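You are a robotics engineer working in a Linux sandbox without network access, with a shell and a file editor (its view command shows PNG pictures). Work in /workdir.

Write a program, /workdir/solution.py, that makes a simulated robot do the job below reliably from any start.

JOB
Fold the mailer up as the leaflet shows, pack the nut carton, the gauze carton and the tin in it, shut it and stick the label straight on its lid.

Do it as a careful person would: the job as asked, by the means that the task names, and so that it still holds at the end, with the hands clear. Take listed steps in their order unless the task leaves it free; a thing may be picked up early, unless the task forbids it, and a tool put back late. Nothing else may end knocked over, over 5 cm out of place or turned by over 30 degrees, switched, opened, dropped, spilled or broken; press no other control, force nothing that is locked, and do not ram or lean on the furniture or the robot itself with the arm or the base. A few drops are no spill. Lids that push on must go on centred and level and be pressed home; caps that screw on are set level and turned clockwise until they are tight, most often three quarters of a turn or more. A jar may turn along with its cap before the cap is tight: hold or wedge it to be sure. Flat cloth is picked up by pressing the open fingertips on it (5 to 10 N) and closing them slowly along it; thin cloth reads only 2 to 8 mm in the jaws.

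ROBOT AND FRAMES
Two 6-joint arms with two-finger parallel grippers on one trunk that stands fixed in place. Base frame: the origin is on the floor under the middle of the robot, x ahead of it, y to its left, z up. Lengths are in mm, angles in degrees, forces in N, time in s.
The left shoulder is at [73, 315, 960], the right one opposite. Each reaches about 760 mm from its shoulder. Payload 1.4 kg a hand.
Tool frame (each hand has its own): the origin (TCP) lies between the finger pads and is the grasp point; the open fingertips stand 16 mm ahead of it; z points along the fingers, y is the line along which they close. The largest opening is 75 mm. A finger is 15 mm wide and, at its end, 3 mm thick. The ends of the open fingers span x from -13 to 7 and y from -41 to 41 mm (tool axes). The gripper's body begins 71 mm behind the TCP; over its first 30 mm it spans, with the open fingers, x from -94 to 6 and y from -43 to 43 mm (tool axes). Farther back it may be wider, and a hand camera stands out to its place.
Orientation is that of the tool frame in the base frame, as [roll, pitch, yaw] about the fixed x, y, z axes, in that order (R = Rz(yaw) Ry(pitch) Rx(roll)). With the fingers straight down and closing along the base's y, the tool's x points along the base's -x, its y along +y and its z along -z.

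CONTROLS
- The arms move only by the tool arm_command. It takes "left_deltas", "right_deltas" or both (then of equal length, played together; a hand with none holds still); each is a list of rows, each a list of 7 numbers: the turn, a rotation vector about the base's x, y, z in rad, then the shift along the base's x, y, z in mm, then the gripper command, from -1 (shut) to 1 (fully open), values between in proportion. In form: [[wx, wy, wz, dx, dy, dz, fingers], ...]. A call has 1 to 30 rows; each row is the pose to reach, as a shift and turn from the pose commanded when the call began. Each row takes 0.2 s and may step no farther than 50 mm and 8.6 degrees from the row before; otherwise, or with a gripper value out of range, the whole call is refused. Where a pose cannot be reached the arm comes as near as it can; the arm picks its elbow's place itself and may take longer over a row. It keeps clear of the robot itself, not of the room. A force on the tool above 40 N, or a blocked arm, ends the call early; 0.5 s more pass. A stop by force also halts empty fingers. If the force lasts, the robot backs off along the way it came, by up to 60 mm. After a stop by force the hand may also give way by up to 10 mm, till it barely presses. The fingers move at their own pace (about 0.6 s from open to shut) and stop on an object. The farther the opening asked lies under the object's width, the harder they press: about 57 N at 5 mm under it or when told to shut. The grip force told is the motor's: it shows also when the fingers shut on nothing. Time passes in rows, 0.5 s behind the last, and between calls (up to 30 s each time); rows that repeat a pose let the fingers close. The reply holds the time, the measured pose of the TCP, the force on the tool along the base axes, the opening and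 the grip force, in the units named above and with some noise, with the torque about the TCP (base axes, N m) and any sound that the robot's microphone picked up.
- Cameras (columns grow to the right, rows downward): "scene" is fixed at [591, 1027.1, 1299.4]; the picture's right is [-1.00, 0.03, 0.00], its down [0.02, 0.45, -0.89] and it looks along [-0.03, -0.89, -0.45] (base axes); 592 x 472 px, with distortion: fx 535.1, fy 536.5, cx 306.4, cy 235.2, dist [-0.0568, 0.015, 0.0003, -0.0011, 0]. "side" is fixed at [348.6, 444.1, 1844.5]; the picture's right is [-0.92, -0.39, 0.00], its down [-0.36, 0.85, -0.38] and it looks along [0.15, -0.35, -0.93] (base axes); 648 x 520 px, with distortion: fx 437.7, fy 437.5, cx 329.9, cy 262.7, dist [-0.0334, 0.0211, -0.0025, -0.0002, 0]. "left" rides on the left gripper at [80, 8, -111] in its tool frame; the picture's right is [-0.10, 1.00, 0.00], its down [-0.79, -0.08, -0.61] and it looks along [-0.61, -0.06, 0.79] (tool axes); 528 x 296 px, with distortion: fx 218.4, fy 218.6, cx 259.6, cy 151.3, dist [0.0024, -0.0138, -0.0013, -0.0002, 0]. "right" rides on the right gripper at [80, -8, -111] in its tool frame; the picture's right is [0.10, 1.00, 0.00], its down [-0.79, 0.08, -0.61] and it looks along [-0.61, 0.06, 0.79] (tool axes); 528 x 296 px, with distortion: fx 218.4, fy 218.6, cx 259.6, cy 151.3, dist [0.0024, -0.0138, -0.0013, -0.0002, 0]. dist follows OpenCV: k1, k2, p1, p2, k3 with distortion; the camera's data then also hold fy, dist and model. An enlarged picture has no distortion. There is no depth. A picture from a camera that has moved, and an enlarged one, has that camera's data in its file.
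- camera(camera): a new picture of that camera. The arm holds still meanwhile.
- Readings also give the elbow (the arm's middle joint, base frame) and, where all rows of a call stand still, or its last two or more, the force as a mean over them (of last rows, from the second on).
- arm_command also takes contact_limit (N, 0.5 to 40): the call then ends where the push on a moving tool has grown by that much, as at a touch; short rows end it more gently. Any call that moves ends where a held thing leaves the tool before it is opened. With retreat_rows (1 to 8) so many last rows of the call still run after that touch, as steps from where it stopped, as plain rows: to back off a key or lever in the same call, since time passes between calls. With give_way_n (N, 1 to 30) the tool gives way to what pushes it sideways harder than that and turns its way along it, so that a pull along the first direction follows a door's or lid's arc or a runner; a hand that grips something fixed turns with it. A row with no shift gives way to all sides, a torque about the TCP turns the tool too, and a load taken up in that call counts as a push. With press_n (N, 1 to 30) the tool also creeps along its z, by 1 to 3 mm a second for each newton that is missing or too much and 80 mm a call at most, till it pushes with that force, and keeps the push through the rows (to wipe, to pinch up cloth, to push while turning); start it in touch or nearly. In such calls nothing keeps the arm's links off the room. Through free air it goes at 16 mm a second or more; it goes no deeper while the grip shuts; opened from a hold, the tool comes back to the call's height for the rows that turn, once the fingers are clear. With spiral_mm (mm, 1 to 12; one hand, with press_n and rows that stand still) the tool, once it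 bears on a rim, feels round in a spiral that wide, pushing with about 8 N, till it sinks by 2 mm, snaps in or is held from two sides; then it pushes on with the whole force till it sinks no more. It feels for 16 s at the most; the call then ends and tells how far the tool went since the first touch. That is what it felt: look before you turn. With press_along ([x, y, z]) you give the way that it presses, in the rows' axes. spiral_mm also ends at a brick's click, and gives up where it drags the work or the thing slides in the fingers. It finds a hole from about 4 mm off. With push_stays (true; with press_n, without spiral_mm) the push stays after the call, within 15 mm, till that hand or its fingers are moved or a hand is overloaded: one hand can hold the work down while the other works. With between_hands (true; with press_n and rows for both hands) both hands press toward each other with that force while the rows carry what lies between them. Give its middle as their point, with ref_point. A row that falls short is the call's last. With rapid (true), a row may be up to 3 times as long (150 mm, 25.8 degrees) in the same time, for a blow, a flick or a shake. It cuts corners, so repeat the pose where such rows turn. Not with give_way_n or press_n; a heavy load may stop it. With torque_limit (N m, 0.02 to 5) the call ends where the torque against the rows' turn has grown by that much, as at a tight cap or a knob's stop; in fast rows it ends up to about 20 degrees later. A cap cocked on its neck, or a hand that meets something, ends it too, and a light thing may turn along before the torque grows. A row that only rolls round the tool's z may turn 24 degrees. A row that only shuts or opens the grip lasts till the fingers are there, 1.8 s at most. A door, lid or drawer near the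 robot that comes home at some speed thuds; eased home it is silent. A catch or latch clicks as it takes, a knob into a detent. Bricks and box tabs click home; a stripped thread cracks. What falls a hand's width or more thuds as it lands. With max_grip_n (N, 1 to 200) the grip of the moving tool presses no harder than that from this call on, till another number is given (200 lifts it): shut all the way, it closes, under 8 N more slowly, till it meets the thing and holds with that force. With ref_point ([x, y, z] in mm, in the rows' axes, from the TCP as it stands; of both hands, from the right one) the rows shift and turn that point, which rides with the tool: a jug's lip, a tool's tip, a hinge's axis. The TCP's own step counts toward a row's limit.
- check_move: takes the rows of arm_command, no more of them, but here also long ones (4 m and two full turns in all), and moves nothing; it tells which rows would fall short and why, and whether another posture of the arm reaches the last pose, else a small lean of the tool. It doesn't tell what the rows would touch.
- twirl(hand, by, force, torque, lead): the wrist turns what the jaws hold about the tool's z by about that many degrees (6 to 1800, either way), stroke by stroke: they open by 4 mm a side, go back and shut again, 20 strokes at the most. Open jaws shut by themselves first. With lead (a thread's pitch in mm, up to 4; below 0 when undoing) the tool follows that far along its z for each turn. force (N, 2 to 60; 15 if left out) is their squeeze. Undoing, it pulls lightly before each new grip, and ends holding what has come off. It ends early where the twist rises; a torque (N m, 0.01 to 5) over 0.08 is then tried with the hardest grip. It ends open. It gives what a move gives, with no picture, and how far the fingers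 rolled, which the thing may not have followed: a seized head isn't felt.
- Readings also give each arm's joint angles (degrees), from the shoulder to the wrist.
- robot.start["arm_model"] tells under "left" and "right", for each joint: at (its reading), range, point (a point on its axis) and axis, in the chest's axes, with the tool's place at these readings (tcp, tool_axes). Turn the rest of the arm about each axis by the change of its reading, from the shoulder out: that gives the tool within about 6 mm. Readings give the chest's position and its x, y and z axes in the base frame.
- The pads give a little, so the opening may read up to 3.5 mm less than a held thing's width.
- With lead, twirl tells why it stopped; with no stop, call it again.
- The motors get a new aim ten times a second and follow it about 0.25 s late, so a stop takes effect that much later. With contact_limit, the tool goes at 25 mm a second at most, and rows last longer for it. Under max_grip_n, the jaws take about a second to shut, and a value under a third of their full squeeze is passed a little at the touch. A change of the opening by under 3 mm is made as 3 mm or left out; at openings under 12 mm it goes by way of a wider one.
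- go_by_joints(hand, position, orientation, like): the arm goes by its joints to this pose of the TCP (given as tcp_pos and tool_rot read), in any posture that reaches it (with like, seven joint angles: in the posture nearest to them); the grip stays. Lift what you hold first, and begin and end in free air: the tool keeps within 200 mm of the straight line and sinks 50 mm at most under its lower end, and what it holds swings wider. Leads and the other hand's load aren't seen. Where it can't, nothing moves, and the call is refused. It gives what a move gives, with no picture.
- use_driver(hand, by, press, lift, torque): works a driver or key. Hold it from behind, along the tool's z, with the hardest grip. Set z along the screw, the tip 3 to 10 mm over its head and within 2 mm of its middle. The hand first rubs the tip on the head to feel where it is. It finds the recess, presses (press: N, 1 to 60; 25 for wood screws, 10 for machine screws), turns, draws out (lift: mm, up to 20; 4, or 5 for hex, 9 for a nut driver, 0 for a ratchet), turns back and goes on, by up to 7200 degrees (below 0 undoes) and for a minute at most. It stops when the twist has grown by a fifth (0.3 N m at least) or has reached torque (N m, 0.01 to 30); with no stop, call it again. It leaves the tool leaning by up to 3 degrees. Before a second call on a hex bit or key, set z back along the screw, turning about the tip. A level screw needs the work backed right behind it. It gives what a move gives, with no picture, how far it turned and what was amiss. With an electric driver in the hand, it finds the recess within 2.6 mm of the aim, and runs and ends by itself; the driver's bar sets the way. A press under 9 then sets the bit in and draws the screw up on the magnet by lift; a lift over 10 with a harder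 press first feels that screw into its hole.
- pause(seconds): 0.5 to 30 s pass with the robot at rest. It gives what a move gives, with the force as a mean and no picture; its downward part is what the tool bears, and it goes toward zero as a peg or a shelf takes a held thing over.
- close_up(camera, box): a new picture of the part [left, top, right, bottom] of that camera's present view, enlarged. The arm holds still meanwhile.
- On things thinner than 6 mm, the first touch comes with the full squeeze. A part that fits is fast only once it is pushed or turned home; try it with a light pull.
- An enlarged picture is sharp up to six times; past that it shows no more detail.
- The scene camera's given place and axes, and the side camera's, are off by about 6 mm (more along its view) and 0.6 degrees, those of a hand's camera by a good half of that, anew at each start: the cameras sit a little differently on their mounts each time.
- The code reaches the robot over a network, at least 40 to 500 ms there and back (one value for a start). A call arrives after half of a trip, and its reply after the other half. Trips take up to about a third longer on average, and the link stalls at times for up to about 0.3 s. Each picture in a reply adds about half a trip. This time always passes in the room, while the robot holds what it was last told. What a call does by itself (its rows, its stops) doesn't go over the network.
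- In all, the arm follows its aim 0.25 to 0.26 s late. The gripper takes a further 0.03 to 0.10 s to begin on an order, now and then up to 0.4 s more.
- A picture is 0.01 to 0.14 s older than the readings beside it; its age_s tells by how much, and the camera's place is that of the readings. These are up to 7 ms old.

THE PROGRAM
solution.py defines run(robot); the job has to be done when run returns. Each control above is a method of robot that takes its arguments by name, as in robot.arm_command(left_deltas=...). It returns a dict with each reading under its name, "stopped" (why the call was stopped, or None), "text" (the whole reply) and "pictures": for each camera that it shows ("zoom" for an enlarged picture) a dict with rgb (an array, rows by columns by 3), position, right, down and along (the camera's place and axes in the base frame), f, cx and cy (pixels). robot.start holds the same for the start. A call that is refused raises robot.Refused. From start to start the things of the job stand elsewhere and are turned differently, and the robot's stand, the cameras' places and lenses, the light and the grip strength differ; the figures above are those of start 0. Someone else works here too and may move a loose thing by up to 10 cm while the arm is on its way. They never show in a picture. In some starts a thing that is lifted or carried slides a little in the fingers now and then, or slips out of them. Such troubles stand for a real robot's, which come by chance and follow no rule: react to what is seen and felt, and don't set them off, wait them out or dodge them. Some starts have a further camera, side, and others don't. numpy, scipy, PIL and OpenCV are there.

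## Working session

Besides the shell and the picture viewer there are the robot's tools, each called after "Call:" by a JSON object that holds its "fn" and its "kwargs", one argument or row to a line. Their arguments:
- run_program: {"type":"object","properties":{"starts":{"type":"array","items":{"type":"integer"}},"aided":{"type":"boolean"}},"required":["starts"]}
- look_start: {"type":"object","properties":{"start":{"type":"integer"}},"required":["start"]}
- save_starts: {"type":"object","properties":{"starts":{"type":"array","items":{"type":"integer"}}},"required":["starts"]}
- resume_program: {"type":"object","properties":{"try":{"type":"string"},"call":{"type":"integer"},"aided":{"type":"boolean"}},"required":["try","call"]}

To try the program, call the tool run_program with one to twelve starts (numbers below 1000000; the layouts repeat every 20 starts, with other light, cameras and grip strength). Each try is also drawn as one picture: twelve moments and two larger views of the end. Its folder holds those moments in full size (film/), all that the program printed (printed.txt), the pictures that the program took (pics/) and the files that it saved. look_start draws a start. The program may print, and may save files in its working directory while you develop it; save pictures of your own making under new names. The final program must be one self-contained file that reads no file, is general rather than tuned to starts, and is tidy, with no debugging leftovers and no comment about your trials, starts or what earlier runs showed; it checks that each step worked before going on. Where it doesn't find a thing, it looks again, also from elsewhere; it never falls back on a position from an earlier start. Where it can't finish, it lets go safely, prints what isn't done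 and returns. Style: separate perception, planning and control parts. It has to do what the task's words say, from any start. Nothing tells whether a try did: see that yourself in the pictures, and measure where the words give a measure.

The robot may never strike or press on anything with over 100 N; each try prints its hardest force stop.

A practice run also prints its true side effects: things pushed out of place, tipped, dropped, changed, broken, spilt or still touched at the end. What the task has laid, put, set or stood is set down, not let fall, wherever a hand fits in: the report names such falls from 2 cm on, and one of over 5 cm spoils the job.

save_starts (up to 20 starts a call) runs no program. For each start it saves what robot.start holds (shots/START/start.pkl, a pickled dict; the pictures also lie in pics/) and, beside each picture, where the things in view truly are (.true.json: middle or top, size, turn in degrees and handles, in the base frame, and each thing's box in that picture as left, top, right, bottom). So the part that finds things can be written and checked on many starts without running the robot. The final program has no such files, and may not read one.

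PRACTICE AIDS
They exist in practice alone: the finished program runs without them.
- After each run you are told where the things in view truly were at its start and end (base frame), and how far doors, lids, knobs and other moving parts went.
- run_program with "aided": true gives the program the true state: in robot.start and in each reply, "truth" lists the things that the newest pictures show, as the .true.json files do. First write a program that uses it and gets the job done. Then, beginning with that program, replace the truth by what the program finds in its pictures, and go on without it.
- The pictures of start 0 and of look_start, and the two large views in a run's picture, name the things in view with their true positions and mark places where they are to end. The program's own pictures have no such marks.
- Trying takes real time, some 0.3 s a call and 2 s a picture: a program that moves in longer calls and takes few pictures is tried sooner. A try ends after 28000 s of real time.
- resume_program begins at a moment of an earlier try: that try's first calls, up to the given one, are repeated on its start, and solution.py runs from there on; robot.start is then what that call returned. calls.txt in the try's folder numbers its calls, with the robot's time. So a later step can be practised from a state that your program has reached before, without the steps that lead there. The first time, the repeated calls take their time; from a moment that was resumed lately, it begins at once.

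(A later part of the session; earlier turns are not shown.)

```bash
cd /workdir && cp solution.py /tmp/before.py && cat > /tmp/e.py <<'EOF'
exec(open('/tmp/sub.py').read())
def brk(f,before,after,col=None):
    """break the line between `before` and `after`, aligned to the innermost open bracket"""
    p=f'/workdir/src/{f}.py';s=open(p).read();key=before+' '+after;assert s.count(key)==1,(key,s.count(key))
    i=s.index(key)+len(before);a=s.rfind('\n',0,i)+1;st=[]
    for j,c in enumerate(s[a:i]):
        if c in '([{': st.append(j)
        elif c in ')]}' and st: st.pop()
    n=col if col is not None else st[-1]+1
    open(p,'w').write(s[:i]+'\n'+' '*n+s[i+1:])
sub('see',"""'front_earR'), 'outerL': ('topL', 'innerL'),
             'outerR'""","""'front_earR'),
             'outerL': ('topL', 'innerL'), 'outerR'""")
brk('see',"for a in np.arange(0, 45, 1.0)] +","[dict(back=a, tilt=0)")
brk('see',"abs(angle - expected[name]),","10 if name")
brk('see',"0, 0, 360, 10) / 10,","ITEM_HEIGHT")
brk('plan',"range(-27, 28, 9), range(-27, 28, 9),","range(-84, 85, 12)")
brk('plan',"angles[max(0, i - 1)]),","folds, ('lid', 'tuck')")
brk('plan',"range(-32, 33, 8), range(-24, 25, 8),","range(-75, 76, 15)")
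brk('plan',"(26, 30, 34, 38, 42), (1, -1))","for cost, laid",12)
brk('job',"reached = min(work[:top + 1],","key=")
brk('job',"degrees), 'the mailer does not come into reach',","*(partial(move")
brk('job',"'the front edge does not lift',","*(")
brk('job',"wall is not gripped',","*(partial(front if")
sub('job',"""for i in range(4)),
                   ready=self.free_hands)""","for i in range(4)), ready=self.free_hands)")
brk('job',"'the side flap does not rise',","*[")
brk('job',"CARD), 7, 0.4),","f'the {name} is not packed',")
EOF
python3 /tmp/e.py; python3 tools/final.py; python3 -c "
import ast;print(ast.dump(ast.parse(open('/tmp/before.py').read()))==ast.dump(ast.parse(open('solution.py').read())))"
cat > /tmp/e.py <<'EOF'
exec(open('/tmp/sub.py').read())
sub('see',"""            strength = edge_strength(view, pixels, normals, cut, np.linspace(-reach, reach + np.maximum(cut, 0)[:, None], 9)[..., 0].T).max(1)
""","""            offsets = np.linspace(-reach, reach + np.maximum(cut, 0)[:, None], 9)[..., 0].T
            strength = edge_strength(view, pixels, normals, cut, offsets).max(1)
""")
sub('see',"""            return likeness(world, views, state, panels, 1.5)[0].sum() - 3 * bool(state) - min(surprise, 40) / (8 if name in unsure else 3)
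""","""            cost = 3 * bool(state) + min(surprise, 40) / (8 if name in unsure else 3)
            return likeness(world, views, state, panels, 1.5)[0].sum() - cost
""")
sub('plan',"""            left = min(left, part.distances(frames[link], room[::4] if link > 1 else own[:len(shape.points)])[0] - (6 if link > 1 else 15))
""","""            points, margin = (room[::4], 6) if link > 1 else (own[:len(shape.points)], 15)
            left = min(left, part.distances(frames[link], points)[0] - margin)
""")
sub('plan',"""< TABLE + 6)] for name, p in PANEL_POINTS.items()])""","""< TABLE + 6)]
                       for name, p in PANEL_POINTS.items()])""")
sub('job',"""                self.bring(self.planner.gripping_place(hand, partial(grasping, hand=hand, wall=wall, states=upright), place), 9, 3)
""","""                stroke = partial(grasping, hand=hand, wall=wall, states=upright)
                self.bring(self.planner.gripping_place(hand, stroke, place), 9, 3)
""")
sub('geo','least_squares, ','')
sub('world','count, labels = cv2.connectedComponents((patch','_, labels = cv2.connectedComponents((patch')
put('model','on_level','')
EOF
python3 /tmp/e.py; python3 tools/final.py; python3 -c "import solution"; sed -n 1,40p solution.py | cut -c1-150; sed -n '/^class View/,/^# ====/p' solution.py | cut -c1-150; cp -r src tools/src_095
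```

```text
unused local find_fingertip {'count'}
unused import least_squares
unused on_level
[]
2747 lines; longest 142 ; over 130: 5
True
unused rays
[]
2748 lines; longest 130 ; over 130: 0
"""Folds the mailer up, packs the two cartons and the tin in it, shuts it and sticks the label on its lid.

Parts:
  Models      geometry, the arms' kinematics, the mailer's panels and creases, the cameras.
  Perception  a running estimate of the mailer's place and folds and of the arms' errors; finders for the other things.
  Planning    reach and clearance of the arms, and the strokes of the fingers.
  Control     driving the soft arms to true poses, playing the strokes, and the job's steps with their checks.

Lengths are in mm, angles in degrees and forces in N. Poses are 4 x 4 matrices in the robot's base frame. The mailer's
frame has its origin in the middle of its base, x to the right and y towards the lid.
"""

import re
from contextlib import suppress
from functools import lru_cache, partial
from heapq import heappop, heappush
from itertools import count, product

import cv2
import numpy as np
from scipy.ndimage import maximum_filter
from scipy.optimize import nnls
from scipy.spatial import ConvexHull
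from scipy.spatial.transform import Rotation

# ======================================================================================================================
# Models
# ======================================================================================================================

TABLE = 740.0
UP = np.array([0.0, 0.0, 1.0])


def vec(*v):
    return np.array(v, float)


def unit(v):
    v = np.asarray(v, float)
    return v / np.linalg.norm(v)
class View:
    """A picture with its camera; pose takes camera axes (right, down, along) to the base frame."""

    def __init__(self, picture, camera=None, postures=None):
        self.rgb, self.camera, self.postures = picture['rgb'], camera, postures
        u, _, vt = np.linalg.svd(np.column_stack([picture['right'], picture['down'], picture['along']]))
        self.pose = self.given = frame(u @ vt, picture['position'])
        if camera in BASE:
            self.mount = MOUNTS[camera]
        self.f = vec(picture['f'], picture.get('fy', picture['f']))
        self.centre = vec(picture['cx'], picture['cy'])
        self.dist = np.array(picture.get('dist', np.zeros(5)), float)
        self.size = vec(self.rgb.shape[1], self.rgb.shape[0])
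        self.mask = np.zeros(self.rgb.shape[:2], np.uint8)

    def develop(self, mat, card_tint):
        """Work out the colours relative to the mat's, their slopes, and how much each pixel is tinted like card."""
        self.colour = (cv2.GaussianBlur(self.rgb.astype(np.float32), (0, 0), 0.7) / mat).astype(np.float32)
        red = self.colour[..., 0] + 0.3
        level = cv2.GaussianBlur(cv2.dilate(red, np.ones((9, 9))), (0, 0), 2)
        tint = cv2.GaussianBlur(tint_of(self.colour), (0, 0), 0.7) / np.float32(card_tint)
        self.slope_x, self.slope_y = (np.dstack([cv2.Sobel(red, -1, *d, scale=1 / 8) / level,
                                                 cv2.Sobel(tint, -1, *d, scale=0.3 / 8)]) for d in ((1, 0), (0, 1)))
        self.card = np.clip((tint - 0.4) / 0.3, 0, 1)

    def project(self, points, pose=None):
        c = apply(inverse(self.pose if pose is None else pose), points)
        n = np.clip(c[..., :2] / np.maximum(c[..., 2:], 5.0), -20, 20)
        x, y = n[..., 0], n[..., 1]
        r2 = np.minimum(x * x + y * y, 2.2)
        k1, k2, p1, p2 = self.dist[:4]
        xs, ys = np.clip(x, -1.5, 1.5), np.clip(y, -1.5, 1.5)
        bent = np.stack([2 * p1 * xs * ys + p2 * (r2 + 2 * xs * xs), p1 * (r2 + 2 * ys * ys) + 2 * p2 * xs * ys], -1)
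        return (n * (1 + k1 * r2 + k2 * r2 * r2)[..., None] + bent) * self.f + self.centre

    def rays(self, pixels):
        K = np.array([[self.f[0], 0, self.centre[0]], [0, self.f[1], self.centre[1]], [0, 0, 1]])
        n = cv2.undistortPoints(np.asarray(pixels, float).reshape(-1, 1, 2), K, self.dist)[:, 0]
        return np.column_stack([n, np.ones(len(n))]) @ self.pose[:3, :3].T

    def inside(self, pixels, border=2):
        return ((pixels >= border) & (pixels <= self.size - 1 - border)).all(-1)

    def sees(self, points):
        """The pixels of these points, and whether they are in the picture and not behind the robot."""
        pixels = self.project(points)
        ahead = (points - self.pose[:3, 3]) @ self.pose[:3, 2] > 25
        return pixels, ahead & self.inside(pixels) & (sample(self.mask, pixels) == 0)


def tint_of(colour):
    return np.log((colour[..., 0] + 0.3) / (colour[..., 2] + 0.3))


def sample(image, pixels):
    p = np.asarray(pixels, np.float32)
    if not p.size:
        return np.zeros(p.shape[:-1] + image.shape[2:])
    flat = p.reshape(-1, p.shape[-2] if p.ndim > 2 else 1, 2)
    out = cv2.remap(image, flat[..., 0], flat[..., 1], cv2.INTER_LINEAR, borderMode=cv2.BORDER_REPLICATE)
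    return out.reshape(p.shape[:-1] + image.shape[2:])


# ======================================================================================================================
```

```bash
cd /workdir && python3 -c "
exec(open('/tmp/sub.py').read());put('model','rays','')"; cp src/*.py tools/src_095/; ./mk.sh < /tmp/full.py; (timeout 560 ./fk.sh 21 | tail -5 | cut -c1-200); python3 tools/final.py; python3 -c "import solution"
```

```text
== raise_long_walls 8s cpu 8s
== build_left_side 22s cpu 21s
EXC Failed('the side wall does not click home') go:2843 build_left_side:2649 build_side:2645 until:2449
EXC Failed('the side wall does not click home') go:2843 build_left_side:2649 build_side:2645 until:2449
calls 208 pics 71 sim 719 cpu 29
[]
2743 lines; longest 130 ; over 130: 0
```

```bash
cd /workdir && grep -n "after_call\|click\|heard" fake.py | cut -c1-220
```

```text
(no output)
```

Call:
{"fn": "run_program", "kwargs": {
  "starts": [120,121,122,123,124,125,126,127,128,129,130,131],
  "aided": false
}}

```text
start 120: the program ran to its end; ended at 1967 s after 782 calls; force stops 0; side effects: none; picture: runs/095_start120/film.png
truly, at the start (base frame, mm): mailer middle [549.0, 41.0, 741.0], turned 35.0 degrees; nut carton middle [437.0, 471.0, 758.0], turned -121.0 degrees; mailer inside top [546.0, 45.0, 743.0], turned 35.0 degrees; gauze carton middle [502.0, 433.0, 758.0], turned -121.0 degrees; tin middle [568.0, 392.0, 758.0], turned -121.0 degrees; label middle [517.0, -347.0, 815.0], turned -104.0 degrees; mailer left inner wall middle [384.0, -75.0, 741.0], turned to 0.0 degrees (shut 90.0, open 0.0); mailer left wall top middle [416.0, -53.0, 741.0], turned to 0.0 degrees (shut 90.0, open 0.0); mailer left back ear middle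 [409.0, 50.0, 741.0], turned to 0.0 degrees (shut 90.0, open 0.0); mailer left outer wall middle [447.0, -30.0, 741.0], turned to -0.0 degrees (shut 90.0, open 0.0); mailer left lid wing middle [362.0, 126.0, 741.0], turned to 0.0 degrees (shut 90.0, open 0.0); mailer left front ear middle [510.0, -93.0, 741.0], turned to -0.0 degrees (shut 90.0, open 0.0); mailer back wall middle [497.0, 115.0, 741.0], turned to -0.0 degrees (shut 90.0, open 0.0); mailer lid middle [446.0, 186.0, 741.0], turned to -0.0 degrees (shut 90.0, open 0.0); order parts board middle [502.0, 433.0, 745.0], turned -121.0 degrees; mailer front wall middle [600.0, -31.0, 741.0], turned to 0.0 degrees (shut 90.0, open 0.0)
truly, at the end (base frame, mm): mailer middle [406.0, 9.0, 741.0], turned -77.0 degrees; nut carton middle [398.0, 40.0, 751.0], turned -167.0 degrees; mailer inside top [409.0, 10.0, 743.0], turned -77.0 degrees; gauze carton middle [441.0, -10.0, 751.0], turned -77.0 degrees; tin middle [396.0, -21.0, 751.0], turned -107.0 degrees; label middle [412.0, -7.0, 812.0], turned -77.0 degrees; mailer left wall top middle [386.0, 92.0, 813.0], turned to 81.1 degrees (shut 90.0, open 0.0); mailer lid middle [406.0, 9.0, 810.0], turned to 91.4 degrees (shut 90.0, open 0.0); mailer left lid wing middle [390.0, 85.0, 784.0], turned to 89.2 degrees (shut 90.0, open 0.0); mailer left inner wall middle [387.0, 88.0, 779.0], turned to 98.3 degrees (shut 90.0, open 0.0); mailer left outer wall middle [386.0, 95.0, 777.0], turned to 89.7 degrees (shut 90.0, open 0.0); mailer left front ear middle [357.0, 85.0, 776.0], turned to 89.5 degrees (shut 90.0, open 0.0); mailer left back ear middle [415.0, 98.0, 775.0], turned to 89.5 degrees (shut 90.0, open 0.0); mailer back wall middle [458.0, 21.0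, 777.0], turned to 91.1 degrees (shut 90.0, open 0.0); mailer right wall top middle [425.0, -74.0, 813.0], turned to 83.0 degrees (shut 90.0, open 0.0); mailer tuck flap middle [355.0, -3.0, 776.0], turned to 88.2 degrees (shut 90.0, open 0.0)
truly, parts that move: mailer left inner wall turns from 90 (shut) to 0 (open) degrees: 0 at the start, 0 to 111.1 on the way, 98.3 at the end; mailer left wall top turns from 90 (shut) to 0 (open) degrees: 0 at the start, 0 to 98.1 on the way, 81.1 at the end; mailer left back ear turns from 90 (shut) to 0 (open) degrees: 0 at the start, -1.3 to 160.4 on the way, 89.5 at the end; mailer left outer wall turns from 90 (shut) to 0 (open) degrees: -0 at the start, -0 to 90.4 on the way, 89.7 at the end; mailer left lid wing turns from 90 (shut) to 0 (open) degrees: 0 at the start, 0 to 146.1 on the way, 89.2 at the end; mailer left front ear turns from 90 (shut) to 0 (open) degrees: -0 at the start, -20 to 153.1 on the way, 89.5 at the end; mailer back wall turns from 90 (shut) to 0 (open) degrees: -0 at the start, -0 to 91.2 on the way, 91.1 at the end; mailer lid turns from 90 (shut) to 0 (open) degrees: -0 at the start, -4.1 to 91.5 on the way, 91.4 at the end

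start 121: the program ran to its end; ended at 1674 s after 708 calls; force stops 0; side effects: none; picture: runs/095_start121/film.png
truly, at the start (base frame, mm): mailer middle [404.0, -60.0, 741.0], turned -97.0 degrees; nut carton middle [609.0, 330.0, 758.0], turned 74.0 degrees; mailer inside top [408.0, -60.0, 743.0], turned -97.0 degrees; gauze carton middle [537.0, 351.0, 758.0], turned 74.0 degrees; tin middle [462.0, 372.0, 758.0], turned 74.0 degrees; label middle [484.0, -321.0, 815.0], turned -72.0 degrees; mailer right front ear middle [303.0, -157.0, 741.0], turned to -0.0 degrees (shut 90.0, open 0.0); mailer front wall middle [315.0, -49.0, 741.0], turned to 0.0 degrees (shut 90.0, open 0.0); mailer right outer wall middle [388.0, -183.0, 741.0], turned to -0.0 degrees (shut 90.0, open 0.0); mailer right wall top middle [384.0, -221.0, 741.0], turned to 0.0 degrees (shut 90.0, open 0.0); mailer right inner wall middle [379.0, -259.0, 741.0], turned to 0.0 degrees (shut 90.0, open 0.0); mailer left front ear middle [330.0, 59.0, 741.0], turned to -0.0 degrees (shut 90.0, open 0.0); mailer right back ear middle [478.0, -179.0, 741.0], turned to 0.0 degrees (shut 90.0, open 0.0); mailer back wall middle [493.0, -71.0, 741.0], turned to -0.0 degrees (shut 90.0, open 0.0); mailer left outer wall middle [419.0, 63.0, 741.0], turned to -0.0 degrees (shut 90.0, open 0.0); mailer left wall top middle [424.0, 102.0, 741.0], turned to 0.0 degrees (shut 90.0, open 0.0)
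truly, at the end (base frame, mm): mailer middle [398.0, 12.0, 741.0], turned -78.0 degrees; nut carton middle [390.0, 43.0, 751.0], turned 12.0 degrees; mailer inside top [402.0, 13.0, 743.0], turned -78.0 degrees; gauze carton middle [430.0, -9.0, 751.0], turned 102.0 degrees; tin middle [384.0, -19.0, 751.0], turned 87.0 degrees; label middle [400.0, -5.0, 812.0], turned -78.0 degrees; mailer lid middle [398.0, 12.0, 810.0], turned to 91.5 degrees (shut 90.0, open 0.0); mailer left wall top middle [380.0, 96.0, 813.0], turned to 82.8 degrees (shut 90.0, open 0.0); mailer left lid wing middle [383.0, 88.0, 784.0], turned to 89.2 degrees (shut 90.0, open 0.0); mailer front wall middle [345.0, 1.0, 777.0], turned to 89.3 degrees (shut 90.0, open 0.0); mailer tuck flap middle [348.0, 1.0, 776.0], turned to 88.2 degrees (shut 90.0, open 0.0); mailer left inner wall middle [380.0, 92.0, 778.0], turned to 96.6 degrees (shut 90.0, open 0.0); mailer right wall top middle [416.0, -71.0, 813.0], turned to 83.4 degrees (shut 90.0, open 0.0); mailer left front ear middle [350.0, 89.0, 776.0], turned to 89.5 degrees (shut 90.0, open 0.0); mailer left outer wall middle [379.0, 99.0, 777.0], turned to 89.7 degrees (shut 90.0, open 0.0); mailer left back ear middle [408.0, 102.0, 775.0], turned to 89.5 degrees (shut 90.0, open 0.0)
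truly, parts that move: mailer right front ear turns from 90 (shut) to 0 (open) degrees: -0 at the start, -23.3 to 154.1 on the way, 89.5 at the end; mailer front wall turns from 90 (shut) to 0 (open) degrees: 0 at the start, -0.5 to 145 on the way, 89.3 at the end; mailer right outer wall turns from 90 (shut) to 0 (open) degrees: -0 at the start, -0.1 to 90.3 on the way, 89.6 at the end; mailer right wall top turns from 90 (shut) to 0 (open) degrees: 0 at the start, -2.8 to 99 on the way, 83.4 at the end; mailer right inner wall turns from 90 (shut) to 0 (open) degrees: 0 at the start, -4.2 to 103.3 on the way, 96 at the end; mailer left front ear turns from 90 (shut) to 0 (open) degrees: -0 at the start, -23.3 to 153.8 on the way, 89.5 at the end; mailer right back ear turns from 90 (shut) to 0 (open) degrees: 0 at the start, -4.8 to 156.9 on the way, 89.5 at the end; mailer back wall turns from 90 (shut) to 0 (open) degrees: -0 at the start, -0 to 91.1 on the way, 91.1 at the end

start 122: the program ran to its end; ended at 1856 s after 723 calls; force stops 0; side effects: none; picture: runs/095_start122/film.png
truly, at the start (base frame, mm): mailer middle [486.0, 130.0, 741.0], turned -148.0 degrees; nut carton middle [454.0, 446.0, 758.0], turned 98.0 degrees; mailer inside top [488.0, 127.0, 743.0], turned -148.0 degrees; gauze carton middle [380.0, 435.0, 758.0], turned 98.0 degrees; tin middle [302.0, 424.0, 758.0], turned 98.0 degrees; label middle [459.0, -263.0, 815.0], turned -83.0 degrees; mailer right inner wall middle [315.0, 24.0, 741.0], turned to 0.0 degrees (shut 90.0, open 0.0); mailer right wall top middle [347.0, 45.0, 741.0], turned to 0.0 degrees (shut 90.0, open 0.0); order parts board middle [380.0, 435.0, 745.0], turned 98.0 degrees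; mailer right outer wall middle [381.0, 65.0, 741.0], turned to -0.0 degrees (shut 90.0, open 0.0); mailer right back ear middle [440.0, -2.0, 741.0], turned to 0.0 degrees (shut 90.0, open 0.0); mailer right front ear middle [347.0, 148.0, 741.0], turned to -0.0 degrees (shut 90.0, open 0.0); mailer right lid wing middle [491.0, -75.0, 741.0], turned to 0.0 degrees (shut 90.0, open 0.0); mailer front wall middle [439.0, 206.0, 741.0], turned to 0.0 degrees (shut 90.0, open 0.0); mailer left front ear middle [532.0, 262.0, 741.0], turned to -0.0 degrees (shut 90.0, open 0.0); mailer back wall middle [533.0, 54.0, 741.0], turned to -0.0 degrees (shut 90.0, open 0.0)
truly, at the end (base frame, mm): mailer middle [408.0, 14.0, 741.0], turned -77.0 degrees; nut carton middle [401.0, 46.0, 751.0], turned 13.0 degrees; mailer inside top [412.0, 15.0, 743.0], turned -77.0 degrees; gauze carton middle [443.0, -6.0, 751.0], turned 103.0 degrees; tin middle [398.0, -15.0, 751.0], turned 66.0 degrees; label middle [413.0, -1.0, 812.0], turned -79.0 degrees; mailer left wall top middle [389.0, 97.0, 813.0], turned to 89.2 degrees (shut 90.0, open 0.0); mailer lid middle [408.0, 14.0, 810.0], turned to 91.5 degrees (shut 90.0, open 0.0); mailer left lid wing middle [393.0, 90.0, 784.0], turned to 89.2 degrees (shut 90.0, open 0.0); mailer left inner wall middle [390.0, 94.0, 778.0], turned to 90.2 degrees (shut 90.0, open 0.0); mailer left outer wall middle [388.0, 100.0, 777.0], turned to 89.6 degrees (shut 90.0, open 0.0); mailer left front ear middle [359.0, 90.0, 776.0], turned to 89.5 degrees (shut 90.0, open 0.0); mailer left back ear middle [418.0, 104.0, 775.0], turned to 89.5 degrees (shut 90.0, open 0.0); mailer back wall middle [460.0, 26.0, 777.0], turned to 91.1 degrees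 (shut 90.0, open 0.0); mailer right wall top middle [427.0, -69.0, 813.0], turned to 82.5 degrees (shut 90.0, open 0.0); mailer tuck flap middle [358.0, 3.0, 776.0], turned to 88.2 degrees (shut 90.0, open 0.0)
truly, parts that move: mailer right inner wall turns from 90 (shut) to 0 (open) degrees: 0 at the start, -5.5 to 106.4 on the way, 96.9 at the end; mailer right wall top turns from 90 (shut) to 0 (open) degrees: 0 at the start, -3.9 to 99.5 on the way, 82.5 at the end; mailer right outer wall turns from 90 (shut) to 0 (open) degrees: -0 at the start, -0 to 90.4 on the way, 89.7 at the end; mailer right back ear turns from 90 (shut) to 0 (open) degrees: 0 at the start, -5.8 to 161.1 on the way, 89.5 at the end; mailer right front ear turns from 90 (shut) to 0 (open) degrees: -0 at the start, -20.4 to 155.9 on the way, 89.5 at the end; mailer right lid wing turns from 90 (shut) to 0 (open) degrees: 0 at the start, 0 to 145.1 on the way, 89.2 at the end; mailer front wall turns from 90 (shut) to 0 (open) degrees: 0 at the start, 0 to 144 on the way, 89.3 at the end; mailer left front ear turns from 90 (shut) to 0 (open) degrees: -0 at the start, -20.4 to 152.1 on the way, 89.5 at the end

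start 123: the program ran to its end; ended at 2044 s after 830 calls; force stops 0; side effects: none; picture: runs/095_start123/film.png
truly, at the start (base frame, mm): mailer middle [461.0, -60.0, 741.0], turned 45.0 degrees; nut carton middle [427.0, 253.0, 758.0], turned -97.0 degrees; mailer inside top [458.0, -57.0, 743.0], turned 45.0 degrees; gauze carton middle [501.0, 243.0, 758.0], turned -97.0 degrees; tin middle [578.0, 233.0, 758.0], turned -97.0 degrees; label middle [356.0, -349.0, 815.0], turned -82.0 degrees; mailer left back ear middle [321.0, -74.0, 741.0], turned to 0.0 degrees (shut 90.0, open 0.0); mailer left wall top middle [345.0, -174.0, 741.0], turned to 0.0 degrees (shut 90.0, open 0.0); mailer left outer wall middle [373.0, -147.0, 741.0], turned to -0.0 degrees (shut 90.0, open 0.0); mailer left inner wall middle [318.0, -201.0, 741.0], turned to 0.0 degrees (shut 90.0, open 0.0); mailer left lid wing middle [263.0, -7.0, 741.0], turned to 0.0 degrees (shut 90.0, open 0.0); mailer back wall middle [398.0, 4.0, 741.0], turned to -0.0 degrees (shut 90.0, open 0.0); mailer left front ear middle [446.0, -199.0, 741.0], turned to -0.0 degrees (shut 90.0, open 0.0); mailer lid middle [336.0, 66.0, 741.0], turned to -0.0 degrees (shut 90.0, open 0.0); label feeder middle [396.0, -344.0, 777.0], turned -82.0 degrees; mailer front wall middle [524.0, -123.0, 741.0], turned to 0.0 degrees (shut 90.0, open 0.0)
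truly, at the end (base frame, mm): mailer middle [403.0, 8.0, 741.0], turned -77.0 degrees; nut carton middle [396.0, 40.0, 751.0], turned 13.0 degrees; mailer inside top [407.0, 9.0, 743.0], turned -77.0 degrees; gauze carton middle [437.0, -10.0, 751.0], turned -76.0 degrees; tin middle [390.0, -24.0, 751.0], turned -84.0 degrees; label middle [409.0, -11.0, 813.0], turned -77.0 degrees; mailer left wall top middle [383.0, 91.0, 813.0], turned to 85.7 degrees (shut 90.0, open 0.0); mailer lid middle [403.0, 8.0, 810.0], turned to 91.5 degrees (shut 90.0, open 0.0); mailer left lid wing middle [387.0, 84.0, 784.0], turned to 89.2 degrees (shut 90.0, open 0.0); mailer left inner wall middle [384.0, 87.0, 778.0], turned to 93.7 degrees (shut 90.0, open 0.0); mailer left outer wall middle [383.0, 94.0, 777.0], turned to 89.6 degrees (shut 90.0, open 0.0); mailer left front ear middle [354.0, 84.0, 776.0], turned to 89.5 degrees (shut 90.0, open 0.0); mailer left back ear middle [412.0, 98.0, 775.0], turned to 89.5 degrees (shut 90.0, open 0.0); mailer back wall middle [455.0, 20.0, 777.0], turned to 91.1 degrees (shut 90.0, open 0.0); mailer tuck flap middle [353.0, -4.0, 776.0], turned to 88.2 degrees (shut 90.0, open 0.0); mailer front wall middle [350.0, -5.0, 777.0], turned to 89.3 degrees (shut 90.0, open 0.0)
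truly, parts that move: mailer left back ear turns from 90 (shut) to 0 (open) degrees: 0 at the start, -1.3 to 148.6 on the way, 89.5 at the end; mailer left wall top turns from 90 (shut) to 0 (open) degrees: 0 at the start, -4.4 to 98.2 on the way, 85.7 at the end; mailer left outer wall turns from 90 (shut) to 0 (open) degrees: -0 at the start, -0.5 to 90.3 on the way, 89.6 at the end; mailer left inner wall turns from 90 (shut) to 0 (open) degrees: 0 at the start, -5.9 to 100.3 on the way, 93.7 at the end; mailer left lid wing turns from 90 (shut) to 0 (open) degrees: 0 at the start, 0 to 146.5 on the way, 89.2 at the end; mailer back wall turns from 90 (shut) to 0 (open) degrees: -0 at the start, -0 to 91.1 on the way, 91.1 at the end; mailer left front ear turns from 90 (shut) to 0 (open) degrees: -0 at the start, -17.9 to 151.5 on the way, 89.5 at the end; mailer lid turns from 90 (shut) to 0 (open) degrees: -0 at the start, -5.8 to 91.5 on the way, 91.5 at the end

start 124: the program ran to its end; ended at 1956 s after 730 calls; force stops 0; side effects: none; picture: runs/095_start124/film.png
truly, at the start (base frame, mm): mailer middle [437.0, 9.0, 741.0], turned -127.0 degrees; nut carton middle [513.0, 345.0, 758.0], turned -118.0 degrees; mailer inside top [440.0, 6.0, 743.0], turned -127.0 degrees; gauze carton middle [579.0, 309.0, 758.0], turned -118.0 degrees; tin middle [648.0, 272.0, 758.0], turned -118.0 degrees; label middle [474.0, -348.0, 815.0], turned -73.0 degrees; mailer right wall top middle [340.0, -122.0, 741.0], turned to 0.0 degrees (shut 90.0, open 0.0); mailer right outer wall middle [363.0, -91.0, 741.0], turned to -0.0 degrees (shut 90.0, open 0.0); mailer right inner wall middle [317.0, -153.0, 741.0], turned to 0.0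 degrees (shut 90.0, open 0.0); mailer right front ear middle [301.0, -26.0, 741.0], turned to -0.0 degrees (shut 90.0, open 0.0); mailer right back ear middle [443.0, -131.0, 741.0], turned to 0.0 degrees (shut 90.0, open 0.0); mailer front wall middle [366.0, 62.0, 741.0], turned to 0.0 degrees (shut 90.0, open 0.0); mailer back wall middle [509.0, -45.0, 741.0], turned to -0.0 degrees (shut 90.0, open 0.0); mailer right lid wing middle [518.0, -180.0, 741.0], turned to 0.0 degrees (shut 90.0, open 0.0); mailer lid middle [580.0, -97.0, 741.0], turned to -0.0 degrees (shut 90.0, open 0.0); mailer left front ear middle [432.0, 149.0, 741.0], turned to -0.0 degrees (shut 90.0, open 0.0)
truly, at the end (base frame, mm): mailer middle [388.0, 11.0, 741.0], turned -80.0 degrees; nut carton middle [384.0, 41.0, 751.0], turned -169.0 degrees; mailer inside top [392.0, 11.0, 743.0], turned -80.0 degrees; gauze carton middle [422.0, -11.0, 751.0], turned -79.0 degrees; tin middle [376.0, -19.0, 751.0], turned -107.0 degrees; label middle [390.0, -9.0, 812.0], turned -79.0 degrees; mailer lid middle [388.0, 11.0, 810.0], turned to 91.5 degrees (shut 90.0, open 0.0); mailer left wall top middle [373.0, 95.0, 813.0], turned to 80.5 degrees (shut 90.0, open 0.0); mailer left lid wing middle [376.0, 87.0, 784.0], turned to 89.2 degrees (shut 90.0, open 0.0); mailer left inner wall middle [374.0, 91.0, 779.0], turned to 98.8 degrees (shut 90.0, open 0.0); mailer left outer wall middle [372.0, 98.0, 777.0], turned to 89.7 degrees (shut 90.0, open 0.0); mailer left front ear middle [343.0, 89.0, 776.0], turned to 89.5 degrees (shut 90.0, open 0.0); mailer left back ear middle [402.0, 100.0, 775.0], turned to 89.5 degrees (shut 90.0, open 0.0); mailer right wall top middle [403.0, -73.0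, 813.0], turned to 82.7 degrees (shut 90.0, open 0.0); mailer back wall middle [441.0, 20.0, 777.0], turned to 91.0 degrees (shut 90.0, open 0.0); mailer tuck flap middle [338.0, 2.0, 776.0], turned to 88.1 degrees (shut 90.0, open 0.0)
truly, parts that move: mailer right wall top turns from 90 (shut) to 0 (open) degrees: 0 at the start, -3.5 to 99.4 on the way, 82.7 at the end; mailer right outer wall turns from 90 (shut) to 0 (open) degrees: -0 at the start, -0 to 90.4 on the way, 89.7 at the end; mailer right inner wall turns from 90 (shut) to 0 (open) degrees: 0 at the start, -5 to 109.8 on the way, 96.7 at the end; mailer right front ear turns from 90 (shut) to 0 (open) degrees: -0 at the start, -26.1 to 150.2 on the way, 89.5 at the end; mailer right back ear turns from 90 (shut) to 0 (open) degrees: 0 at the start, -5.2 to 156.5 on the way, 89.5 at the end; mailer front wall turns from 90 (shut) to 0 (open) degrees: 0 at the start, -0.6 to 146 on the way, 89.3 at the end; mailer back wall turns from 90 (shut) to 0 (open) degrees: -0 at the start, -0 to 91.1 on the way, 91 at the end; mailer right lid wing turns from 90 (shut) to 0 (open) degrees: 0 at the start, -0.5 to 144.1 on the way, 89.2 at the end

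start 125: the program ran to its end; ended at 1920 s after 701 calls; force stops 0; side effects: none; picture: runs/095_start125/film.png
truly, at the start (base frame, mm): mailer middle [475.0, 39.0, 741.0], turned -50.0 degrees; nut carton middle [509.0, 353.0, 758.0], turned 71.0 degrees; mailer inside top [478.0, 41.0, 743.0], turned -50.0 degrees; gauze carton middle [438.0, 377.0, 758.0], turned 71.0 degrees; tin middle [364.0, 402.0, 758.0], turned 71.0 degrees; label middle [441.0, -374.0, 815.0], turned -102.0 degrees; mailer left inner wall middle [347.0, 193.0, 741.0], turned to 0.0 degrees (shut 90.0, open 0.0); mailer left wall top middle [371.0, 164.0, 741.0], turned to 0.0 degrees (shut 90.0, open 0.0); label feeder middle [481.0, -382.0, 777.0], turned -102.0 degrees; mailer left outer wall middle [396.0, 134.0, 741.0], turned to -0.0 degrees (shut 90.0, open 0.0); order parts board middle [438.0, 377.0, 745.0], turned 71.0 degrees; mailer left back ear middle [473.0, 179.0, 741.0], turned to 0.0 degrees (shut 90.0, open 0.0); mailer left front ear middle [338.0, 66.0, 741.0], turned to -0.0 degrees (shut 90.0, open 0.0); mailer left lid wing middle [545.0, 231.0, 741.0], turned to 0.0 degrees (shut 90.0, open 0.0); mailer back wall middle [544.0, 96.0, 741.0], turned to -0.0 degrees (shut 90.0, open 0.0); mailer front wall middle [406.0, -18.0, 741.0], turned to 0.0 degrees (shut 90.0, open 0.0)
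truly, at the end (base frame, mm): mailer middle [396.0, 2.0, 741.0], turned -80.0 degrees; nut carton middle [392.0, 35.0, 751.0], turned 10.0 degrees; mailer inside top [399.0, 3.0, 743.0], turned -80.0 degrees; gauze carton middle [430.0, -18.0, 751.0], turned 100.0 degrees; tin middle [384.0, -27.0, 751.0], turned 82.0 degrees; label middle [402.0, -14.0, 812.0], turned -80.0 degrees; mailer left wall top middle [381.0, 86.0, 813.0], turned to 79.5 degrees (shut 90.0, open 0.0); mailer lid middle [396.0, 3.0, 810.0], turned to 91.4 degrees (shut 90.0, open 0.0); mailer left lid wing middle [384.0, 79.0, 784.0], turned to 89.2 degrees (shut 90.0, open 0.0); mailer left inner wall middle [382.0, 83.0, 779.0], turned to 99.8 degrees (shut 90.0, open 0.0); mailer left outer wall middle [380.0, 90.0, 777.0], turned to 89.7 degrees (shut 90.0, open 0.0); mailer left front ear middle [351.0, 81.0, 776.0], turned to 89.5 degrees (shut 90.0, open 0.0); mailer left back ear middle [410.0, 91.0, 775.0], turned to 89.5 degrees (shut 90.0, open 0.0); mailer tuck flap middle [345.0, -6.0, 776.0], turned to 88.2 degrees (shut 90.0, open 0.0); mailer front wall middle [342.0, -7.0, 777.0], turned to 89.3 degrees (shut 90.0, open 0.0); mailer back wall middle [448.0, 12.0, 777.0], turned to 91.1 degrees (shut 90.0, open 0.0)
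truly, parts that move: mailer left inner wall turns from 90 (shut) to 0 (open) degrees: 0 at the start, -2.5 to 111 on the way, 99.8 at the end; mailer left wall top turns from 90 (shut) to 0 (open) degrees: 0 at the start, -1.1 to 93 on the way, 79.5 at the end; mailer left outer wall turns from 90 (shut) to 0 (open) degrees: -0 at the start, -0 to 90.3 on the way, 89.7 at the end; mailer left back ear turns from 90 (shut) to 0 (open) degrees: 0 at the start, -1.3 to 154.5 on the way, 89.5 at the end; mailer left front ear turns from 90 (shut) to 0 (open) degrees: -0 at the start, -12 to 147.8 on the way, 89.5 at the end; mailer left lid wing turns from 90 (shut) to 0 (open) degrees: 0 at the start, 0 to 145.4 on the way, 89.2 at the end; mailer back wall turns from 90 (shut) to 0 (open) degrees: -0 at the start, -0 to 91.1 on the way, 91.1 at the end; mailer front wall turns from 90 (shut) to 0 (open) degrees: 0 at the start, 0 to 140.9 on the way, 89.3 at the end

start 126: the program ran to its end; ended at 1198 s after 453 calls; force stops 0; side effects: none; picture: runs/095_start126/film.png
truly, at the start (base frame, mm): mailer middle [453.0, -60.0, 741.0], turned -71.0 degrees; nut carton middle [453.0, 258.0, 758.0], turned 80.0 degrees; mailer inside top [456.0, -59.0, 743.0], turned -71.0 degrees; gauze carton middle [379.0, 271.0, 758.0], turned 80.0 degrees; tin middle [302.0, 285.0, 758.0], turned 80.0 degrees; label middle [483.0, -370.0, 815.0], turned -104.0 degrees; mailer left inner wall middle [388.0, 130.0, 741.0], turned to 0.0 degrees (shut 90.0, open 0.0); mailer left wall top middle [400.0, 94.0, 741.0], turned to 0.0 degrees (shut 90.0, open 0.0); order parts board middle [379.0, 271.0, 745.0], turned 80.0 degrees; mailer left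 front ear middle [334.0, 15.0, 741.0], turned to -0.0 degrees (shut 90.0, open 0.0); mailer left outer wall middle [413.0, 57.0, 741.0], turned to -0.0 degrees (shut 90.0, open 0.0); label feeder middle [523.0, -380.0, 777.0], turned -104.0 degrees; mailer left back ear middle [501.0, 71.0, 741.0], turned to 0.0 degrees (shut 90.0, open 0.0); mailer front wall middle [368.0, -89.0, 741.0], turned to 0.0 degrees (shut 90.0, open 0.0); mailer right front ear middle [404.0, -192.0, 741.0], turned to -0.0 degrees (shut 90.0, open 0.0); mailer left lid wing middle [587.0, 94.0, 741.0], turned to 0.0 degrees (shut 90.0, open 0.0)
truly, at the end (base frame, mm): mailer middle [387.0, 36.0, 741.0], turned -92.0 degrees; nut carton middle [453.0, 258.0, 758.0], turned 80.0 degrees; mailer inside top [391.0, 35.0, 743.0], turned -92.0 degrees; gauze carton middle [379.0, 271.0, 758.0], turned 80.0 degrees; tin middle [302.0, 285.0, 758.0], turned 80.0 degrees; label middle [483.0, -370.0, 815.0], turned -104.0 degrees; mailer left lid wing middle [446.0, 137.0, 864.0], turned to 0.0 degrees (shut 90.0, open 0.0); mailer tuck flap middle [442.0, 34.0, 949.0], turned to 0.5 degrees (shut 90.0, open 0.0); mailer lid middle [442.0, 34.0, 865.0], turned to 1.3 degrees (shut 90.0, open 0.0); mailer left wall top middle [390.0, 121.0, 813.0], turned to 80.7 degrees (shut 90.0, open 0.0); mailer left back ear middle [420.0, 120.0, 776.0], turned to 89.5 degrees (shut 90.0, open 0.0); mailer left outer wall middle [390.0, 124.0, 777.0], turned to 89.7 degrees (shut 90.0, open 0.0); mailer left inner wall middle [389.0, 117.0, 779.0], turned to 98.7 degrees (shut 90.0, open 0.0); mailer left front ear middle [360.0, 122.0, 775.0], turned to 89.5 degrees (shut 90.0, open 0.0); mailer back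 wall middle [441.0, 34.0, 777.0], turned to 88.7 degrees (shut 90.0, open 0.0); mailer front wall middle [333.0, 37.0, 777.0], turned to 90.8 degrees (shut 90.0, open 0.0)
truly, parts that move: mailer left inner wall turns from 90 (shut) to 0 (open) degrees: 0 at the start, -1.3 to 110.6 on the way, 98.7 at the end; mailer left wall top turns from 90 (shut) to 0 (open) degrees: 0 at the start, -0.2 to 99.2 on the way, 80.7 at the end; mailer left front ear turns from 90 (shut) to 0 (open) degrees: -0 at the start, -23.5 to 146.5 on the way, 89.5 at the end; mailer left outer wall turns from 90 (shut) to 0 (open) degrees: -0 at the start, -0 to 90.2 on the way, 89.7 at the end; mailer left back ear turns from 90 (shut) to 0 (open) degrees: 0 at the start, -1.3 to 147.1 on the way, 89.5 at the end; mailer front wall turns from 90 (shut) to 0 (open) degrees: 0 at the start, -0.1 to 145.1 on the way, 90.8 at the end; mailer right front ear turns from 90 (shut) to 0 (open) degrees: -0 at the start, -23.5 to 146.1 on the way, 84.4 at the end; mailer left lid wing turns from 90 (shut) to 0 (open) degrees: 0 at the start, 0 to 0 on the way, 0 at the end
Stopped: the side wall does not click home. Not done: build right side, pack items, fold wings, shut lid, stick label

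start 127: the program ran to its end; ended at 1776 s after 783 calls; force stops 0; side effects: none; picture: runs/095_start127/film.png
truly, at the start (base frame, mm): mailer middle [482.0, 84.0, 741.0], turned -152.0 degrees; nut carton middle [422.0, 364.0, 758.0], turned -89.0 degrees; mailer inside top [484.0, 80.0, 743.0], turned -152.0 degrees; gauze carton middle [497.0, 365.0, 758.0], turned -89.0 degrees; tin middle [575.0, 366.0, 758.0], turned -89.0 degrees; label middle [471.0, -344.0, 815.0], turned -87.0 degrees; mailer right inner wall middle [305.0, -11.0, 741.0], turned to -0.0 degrees (shut 90.0, open 0.0); mailer right wall top middle [339.0, 7.0, 741.0], turned to -0.0 degrees (shut 90.0, open 0.0); mailer right outer wall middle [373.0, 26.0, 741.0], turned to -0.0 degrees (shut 90.0, open 0.0); mailer right back ear middle [428.0, -45.0, 741.0], turned to 0.0 degrees (shut 90.0, open 0.0); mailer right front ear middle [345.0, 110.0, 741.0], turned to -0.0 degrees (shut 90.0, open 0.0); mailer right lid wing middle [474.0, -121.0, 741.0], turned to 0.0 degrees (shut 90.0, open 0.0); mailer back wall middle [525.0, 5.0, 741.0], turned to -0.0 degrees (shut 90.0, open 0.0); mailer front wall middle [440.0, 163.0, 741.0], turned to 0.0 degrees (shut 90.0, open 0.0); mailer lid middle [566.0, -73.0, 741.0], turned to -0.0 degrees (shut 90.0, open 0.0); order parts board middle [497.0, 365.0, 745.0], turned -89.0 degrees
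truly, at the end (base frame, mm): mailer middle [408.0, 4.0, 741.0], turned -77.0 degrees; nut carton middle [402.0, 35.0, 751.0], turned -167.0 degrees; mailer inside top [412.0, 5.0, 743.0], turned -77.0 degrees; gauze carton middle [442.0, -15.0, 751.0], turned -79.0 degrees; tin middle [393.0, -27.0, 751.0], turned -69.0 degrees; label middle [411.0, -11.0, 812.0], turned -78.0 degrees; mailer lid middle [408.0, 5.0, 810.0], turned to 91.5 degrees (shut 90.0, open 0.0); mailer left wall top middle [389.0, 87.0, 813.0], turned to 85.8 degrees (shut 90.0, open 0.0); mailer left lid wing middle [392.0, 80.0, 784.0], turned to 89.2 degrees (shut 90.0, open 0.0); mailer left inner wall middle [389.0, 84.0, 778.0], turned to 93.6 degrees (shut 90.0, open 0.0); mailer left outer wall middle [388.0, 91.0, 777.0], turned to 89.6 degrees (shut 90.0, open 0.0); mailer left front ear middle [359.0, 80.0, 776.0], turned to 89.5 degrees (shut 90.0, open 0.0); mailer left back ear middle [417.0, 94.0, 775.0], turned to 89.5 degrees (shut 90.0, open 0.0); mailer back wall middle [460.0, 17.0, 777.0], turned to 91.1 degrees (shut 90.0, open 0.0); mailer right wall top middle [427.0, -79.0, 813.0], turned to 87.6 degrees (shut 90.0, open 0.0); mailer tuck flap middle [358.0, -7.0, 776.0], turned to 88.2 degrees (shut 90.0, open 0.0)
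truly, parts that move: mailer right inner wall turns from 90 (shut) to 0 (open) degrees: -0 at the start, -4.9 to 107.9 on the way, 91.8 at the end; mailer right wall top turns from 90 (shut) to 0 (open) degrees: -0 at the start, -3.4 to 99.4 on the way, 87.6 at the end; mailer right outer wall turns from 90 (shut) to 0 (open) degrees: -0 at the start, -0 to 90.4 on the way, 89.6 at the end; mailer right back ear turns from 90 (shut) to 0 (open) degrees: 0 at the start, -4.9 to 155.7 on the way, 89.5 at the end; mailer right front ear turns from 90 (shut) to 0 (open) degrees: -0 at the start, -24.2 to 151.3 on the way, 89.5 at the end; mailer right lid wing turns from 90 (shut) to 0 (open) degrees: 0 at the start, 0 to 146.6 on the way, 89.2 at the end; mailer back wall turns from 90 (shut) to 0 (open) degrees: -0 at the start, -0 to 91.1 on the way, 91.1 at the end; mailer front wall turns from 90 (shut) to 0 (open) degrees: 0 at the start, -1.2 to 145.3 on the way, 89.3 at the end

start 128: the program ran to its end; ended at 1870 s after 731 calls; force stops 0; side effects: none; picture: runs/095_start128/film.png
truly, at the start (base frame, mm): mailer middle [471.0, 37.0, 741.0], turned -31.0 degrees; nut carton middle [529.0, 402.0, 758.0], turned 39.0 degrees; mailer inside top [473.0, 40.0, 743.0], turned -31.0 degrees; gauze carton middle [482.0, 460.0, 758.0], turned 39.0 degrees; tin middle [432.0, 520.0, 758.0], turned 39.0 degrees; label middle [523.0, -257.0, 815.0], turned -121.0 degrees; label feeder middle [557.0, -278.0, 777.0], turned -121.0 degrees; order parts board middle [482.0, 460.0, 745.0], turned 39.0 degrees; mailer right front ear middle [520.0, -94.0, 741.0], turned to -0.0 degrees (shut 90.0, open 0.0); mailer front wall middle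 [426.0, -40.0, 741.0], turned to 0.0 degrees (shut 90.0, open 0.0)
truly, at the end (base frame, mm): mailer middle [401.0, 11.0, 741.0], turned -79.0 degrees; nut carton middle [397.0, 42.0, 751.0], turned 10.0 degrees; mailer inside top [405.0, 12.0, 743.0], turned -79.0 degrees; gauze carton middle [435.0, -10.0, 751.0], turned 100.0 degrees; tin middle [386.0, -19.0, 751.0], turned 54.0 degrees; label middle [406.0, -4.0, 812.0], turned -78.0 degrees; mailer left wall top middle [385.0, 95.0, 813.0], turned to 81.5 degrees (shut 90.0, open 0.0); mailer lid middle [401.0, 11.0, 810.0], turned to 91.5 degrees (shut 90.0, open 0.0); mailer left lid wing middle [388.0, 87.0, 784.0], turned to 89.2 degrees (shut 90.0, open 0.0); mailer left inner wall middle [385.0, 91.0, 779.0], turned to 97.9 degrees (shut 90.0, open 0.0); mailer left outer wall middle [384.0, 98.0, 777.0], turned to 89.7 degrees (shut 90.0, open 0.0); mailer left front ear middle [355.0, 89.0, 776.0], turned to 89.5 degrees (shut 90.0, open 0.0); mailer left back ear middle [414.0, 100.0, 775.0], turned to 89.5 degrees (shut 90.0, open 0.0); mailer back wall middle [453.0, 21.0, 777.0], turned to 91.0 degrees (shut 90.0, open 0.0); mailer right wall top middle [417.0, -73.0, 813.0], turned to 80.5 degrees (shut 90.0, open 0.0); mailer tuck flap middle [350.0, 1.0, 776.0], turned to 88.2 degrees (shut 90.0, open 0.0)
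truly, parts that move: mailer right front ear turns from 90 (shut) to 0 (open) degrees: -0 at the start, -24 to 150.1 on the way, 89.5 at the end; mailer front wall turns from 90 (shut) to 0 (open) degrees: 0 at the start, -0.1 to 145.3 on the way, 89.3 at the end; mailer left front ear turns from 90 (shut) to 0 (open) degrees: -0 at the start, -24 to 146.6 on the way, 89.5 at the end; mailer left wall top turns from 90 (shut) to 0 (open) degrees: -0 at the start, -0 to 97.9 on the way, 81.5 at the end; mailer left outer wall turns from 90 (shut) to 0 (open) degrees: -0 at the start, -0 to 90.3 on the way, 89.7 at the end; mailer left lid wing turns from 90 (shut) to 0 (open) degrees: 0 at the start, 0 to 144 on the way, 89.2 at the end; mailer left inner wall turns from 90 (shut) to 0 (open) degrees: -0 at the start, -1 to 108.9 on the way, 97.9 at the end; mailer left back ear turns from 90 (shut) to 0 (open) degrees: 0 at the start, -1.3 to 163 on the way, 89.5 at the end

start 129: the program ran to its end; ended at 1848 s after 747 calls; force stops 0; side effects: none; picture: runs/095_start129/film.png
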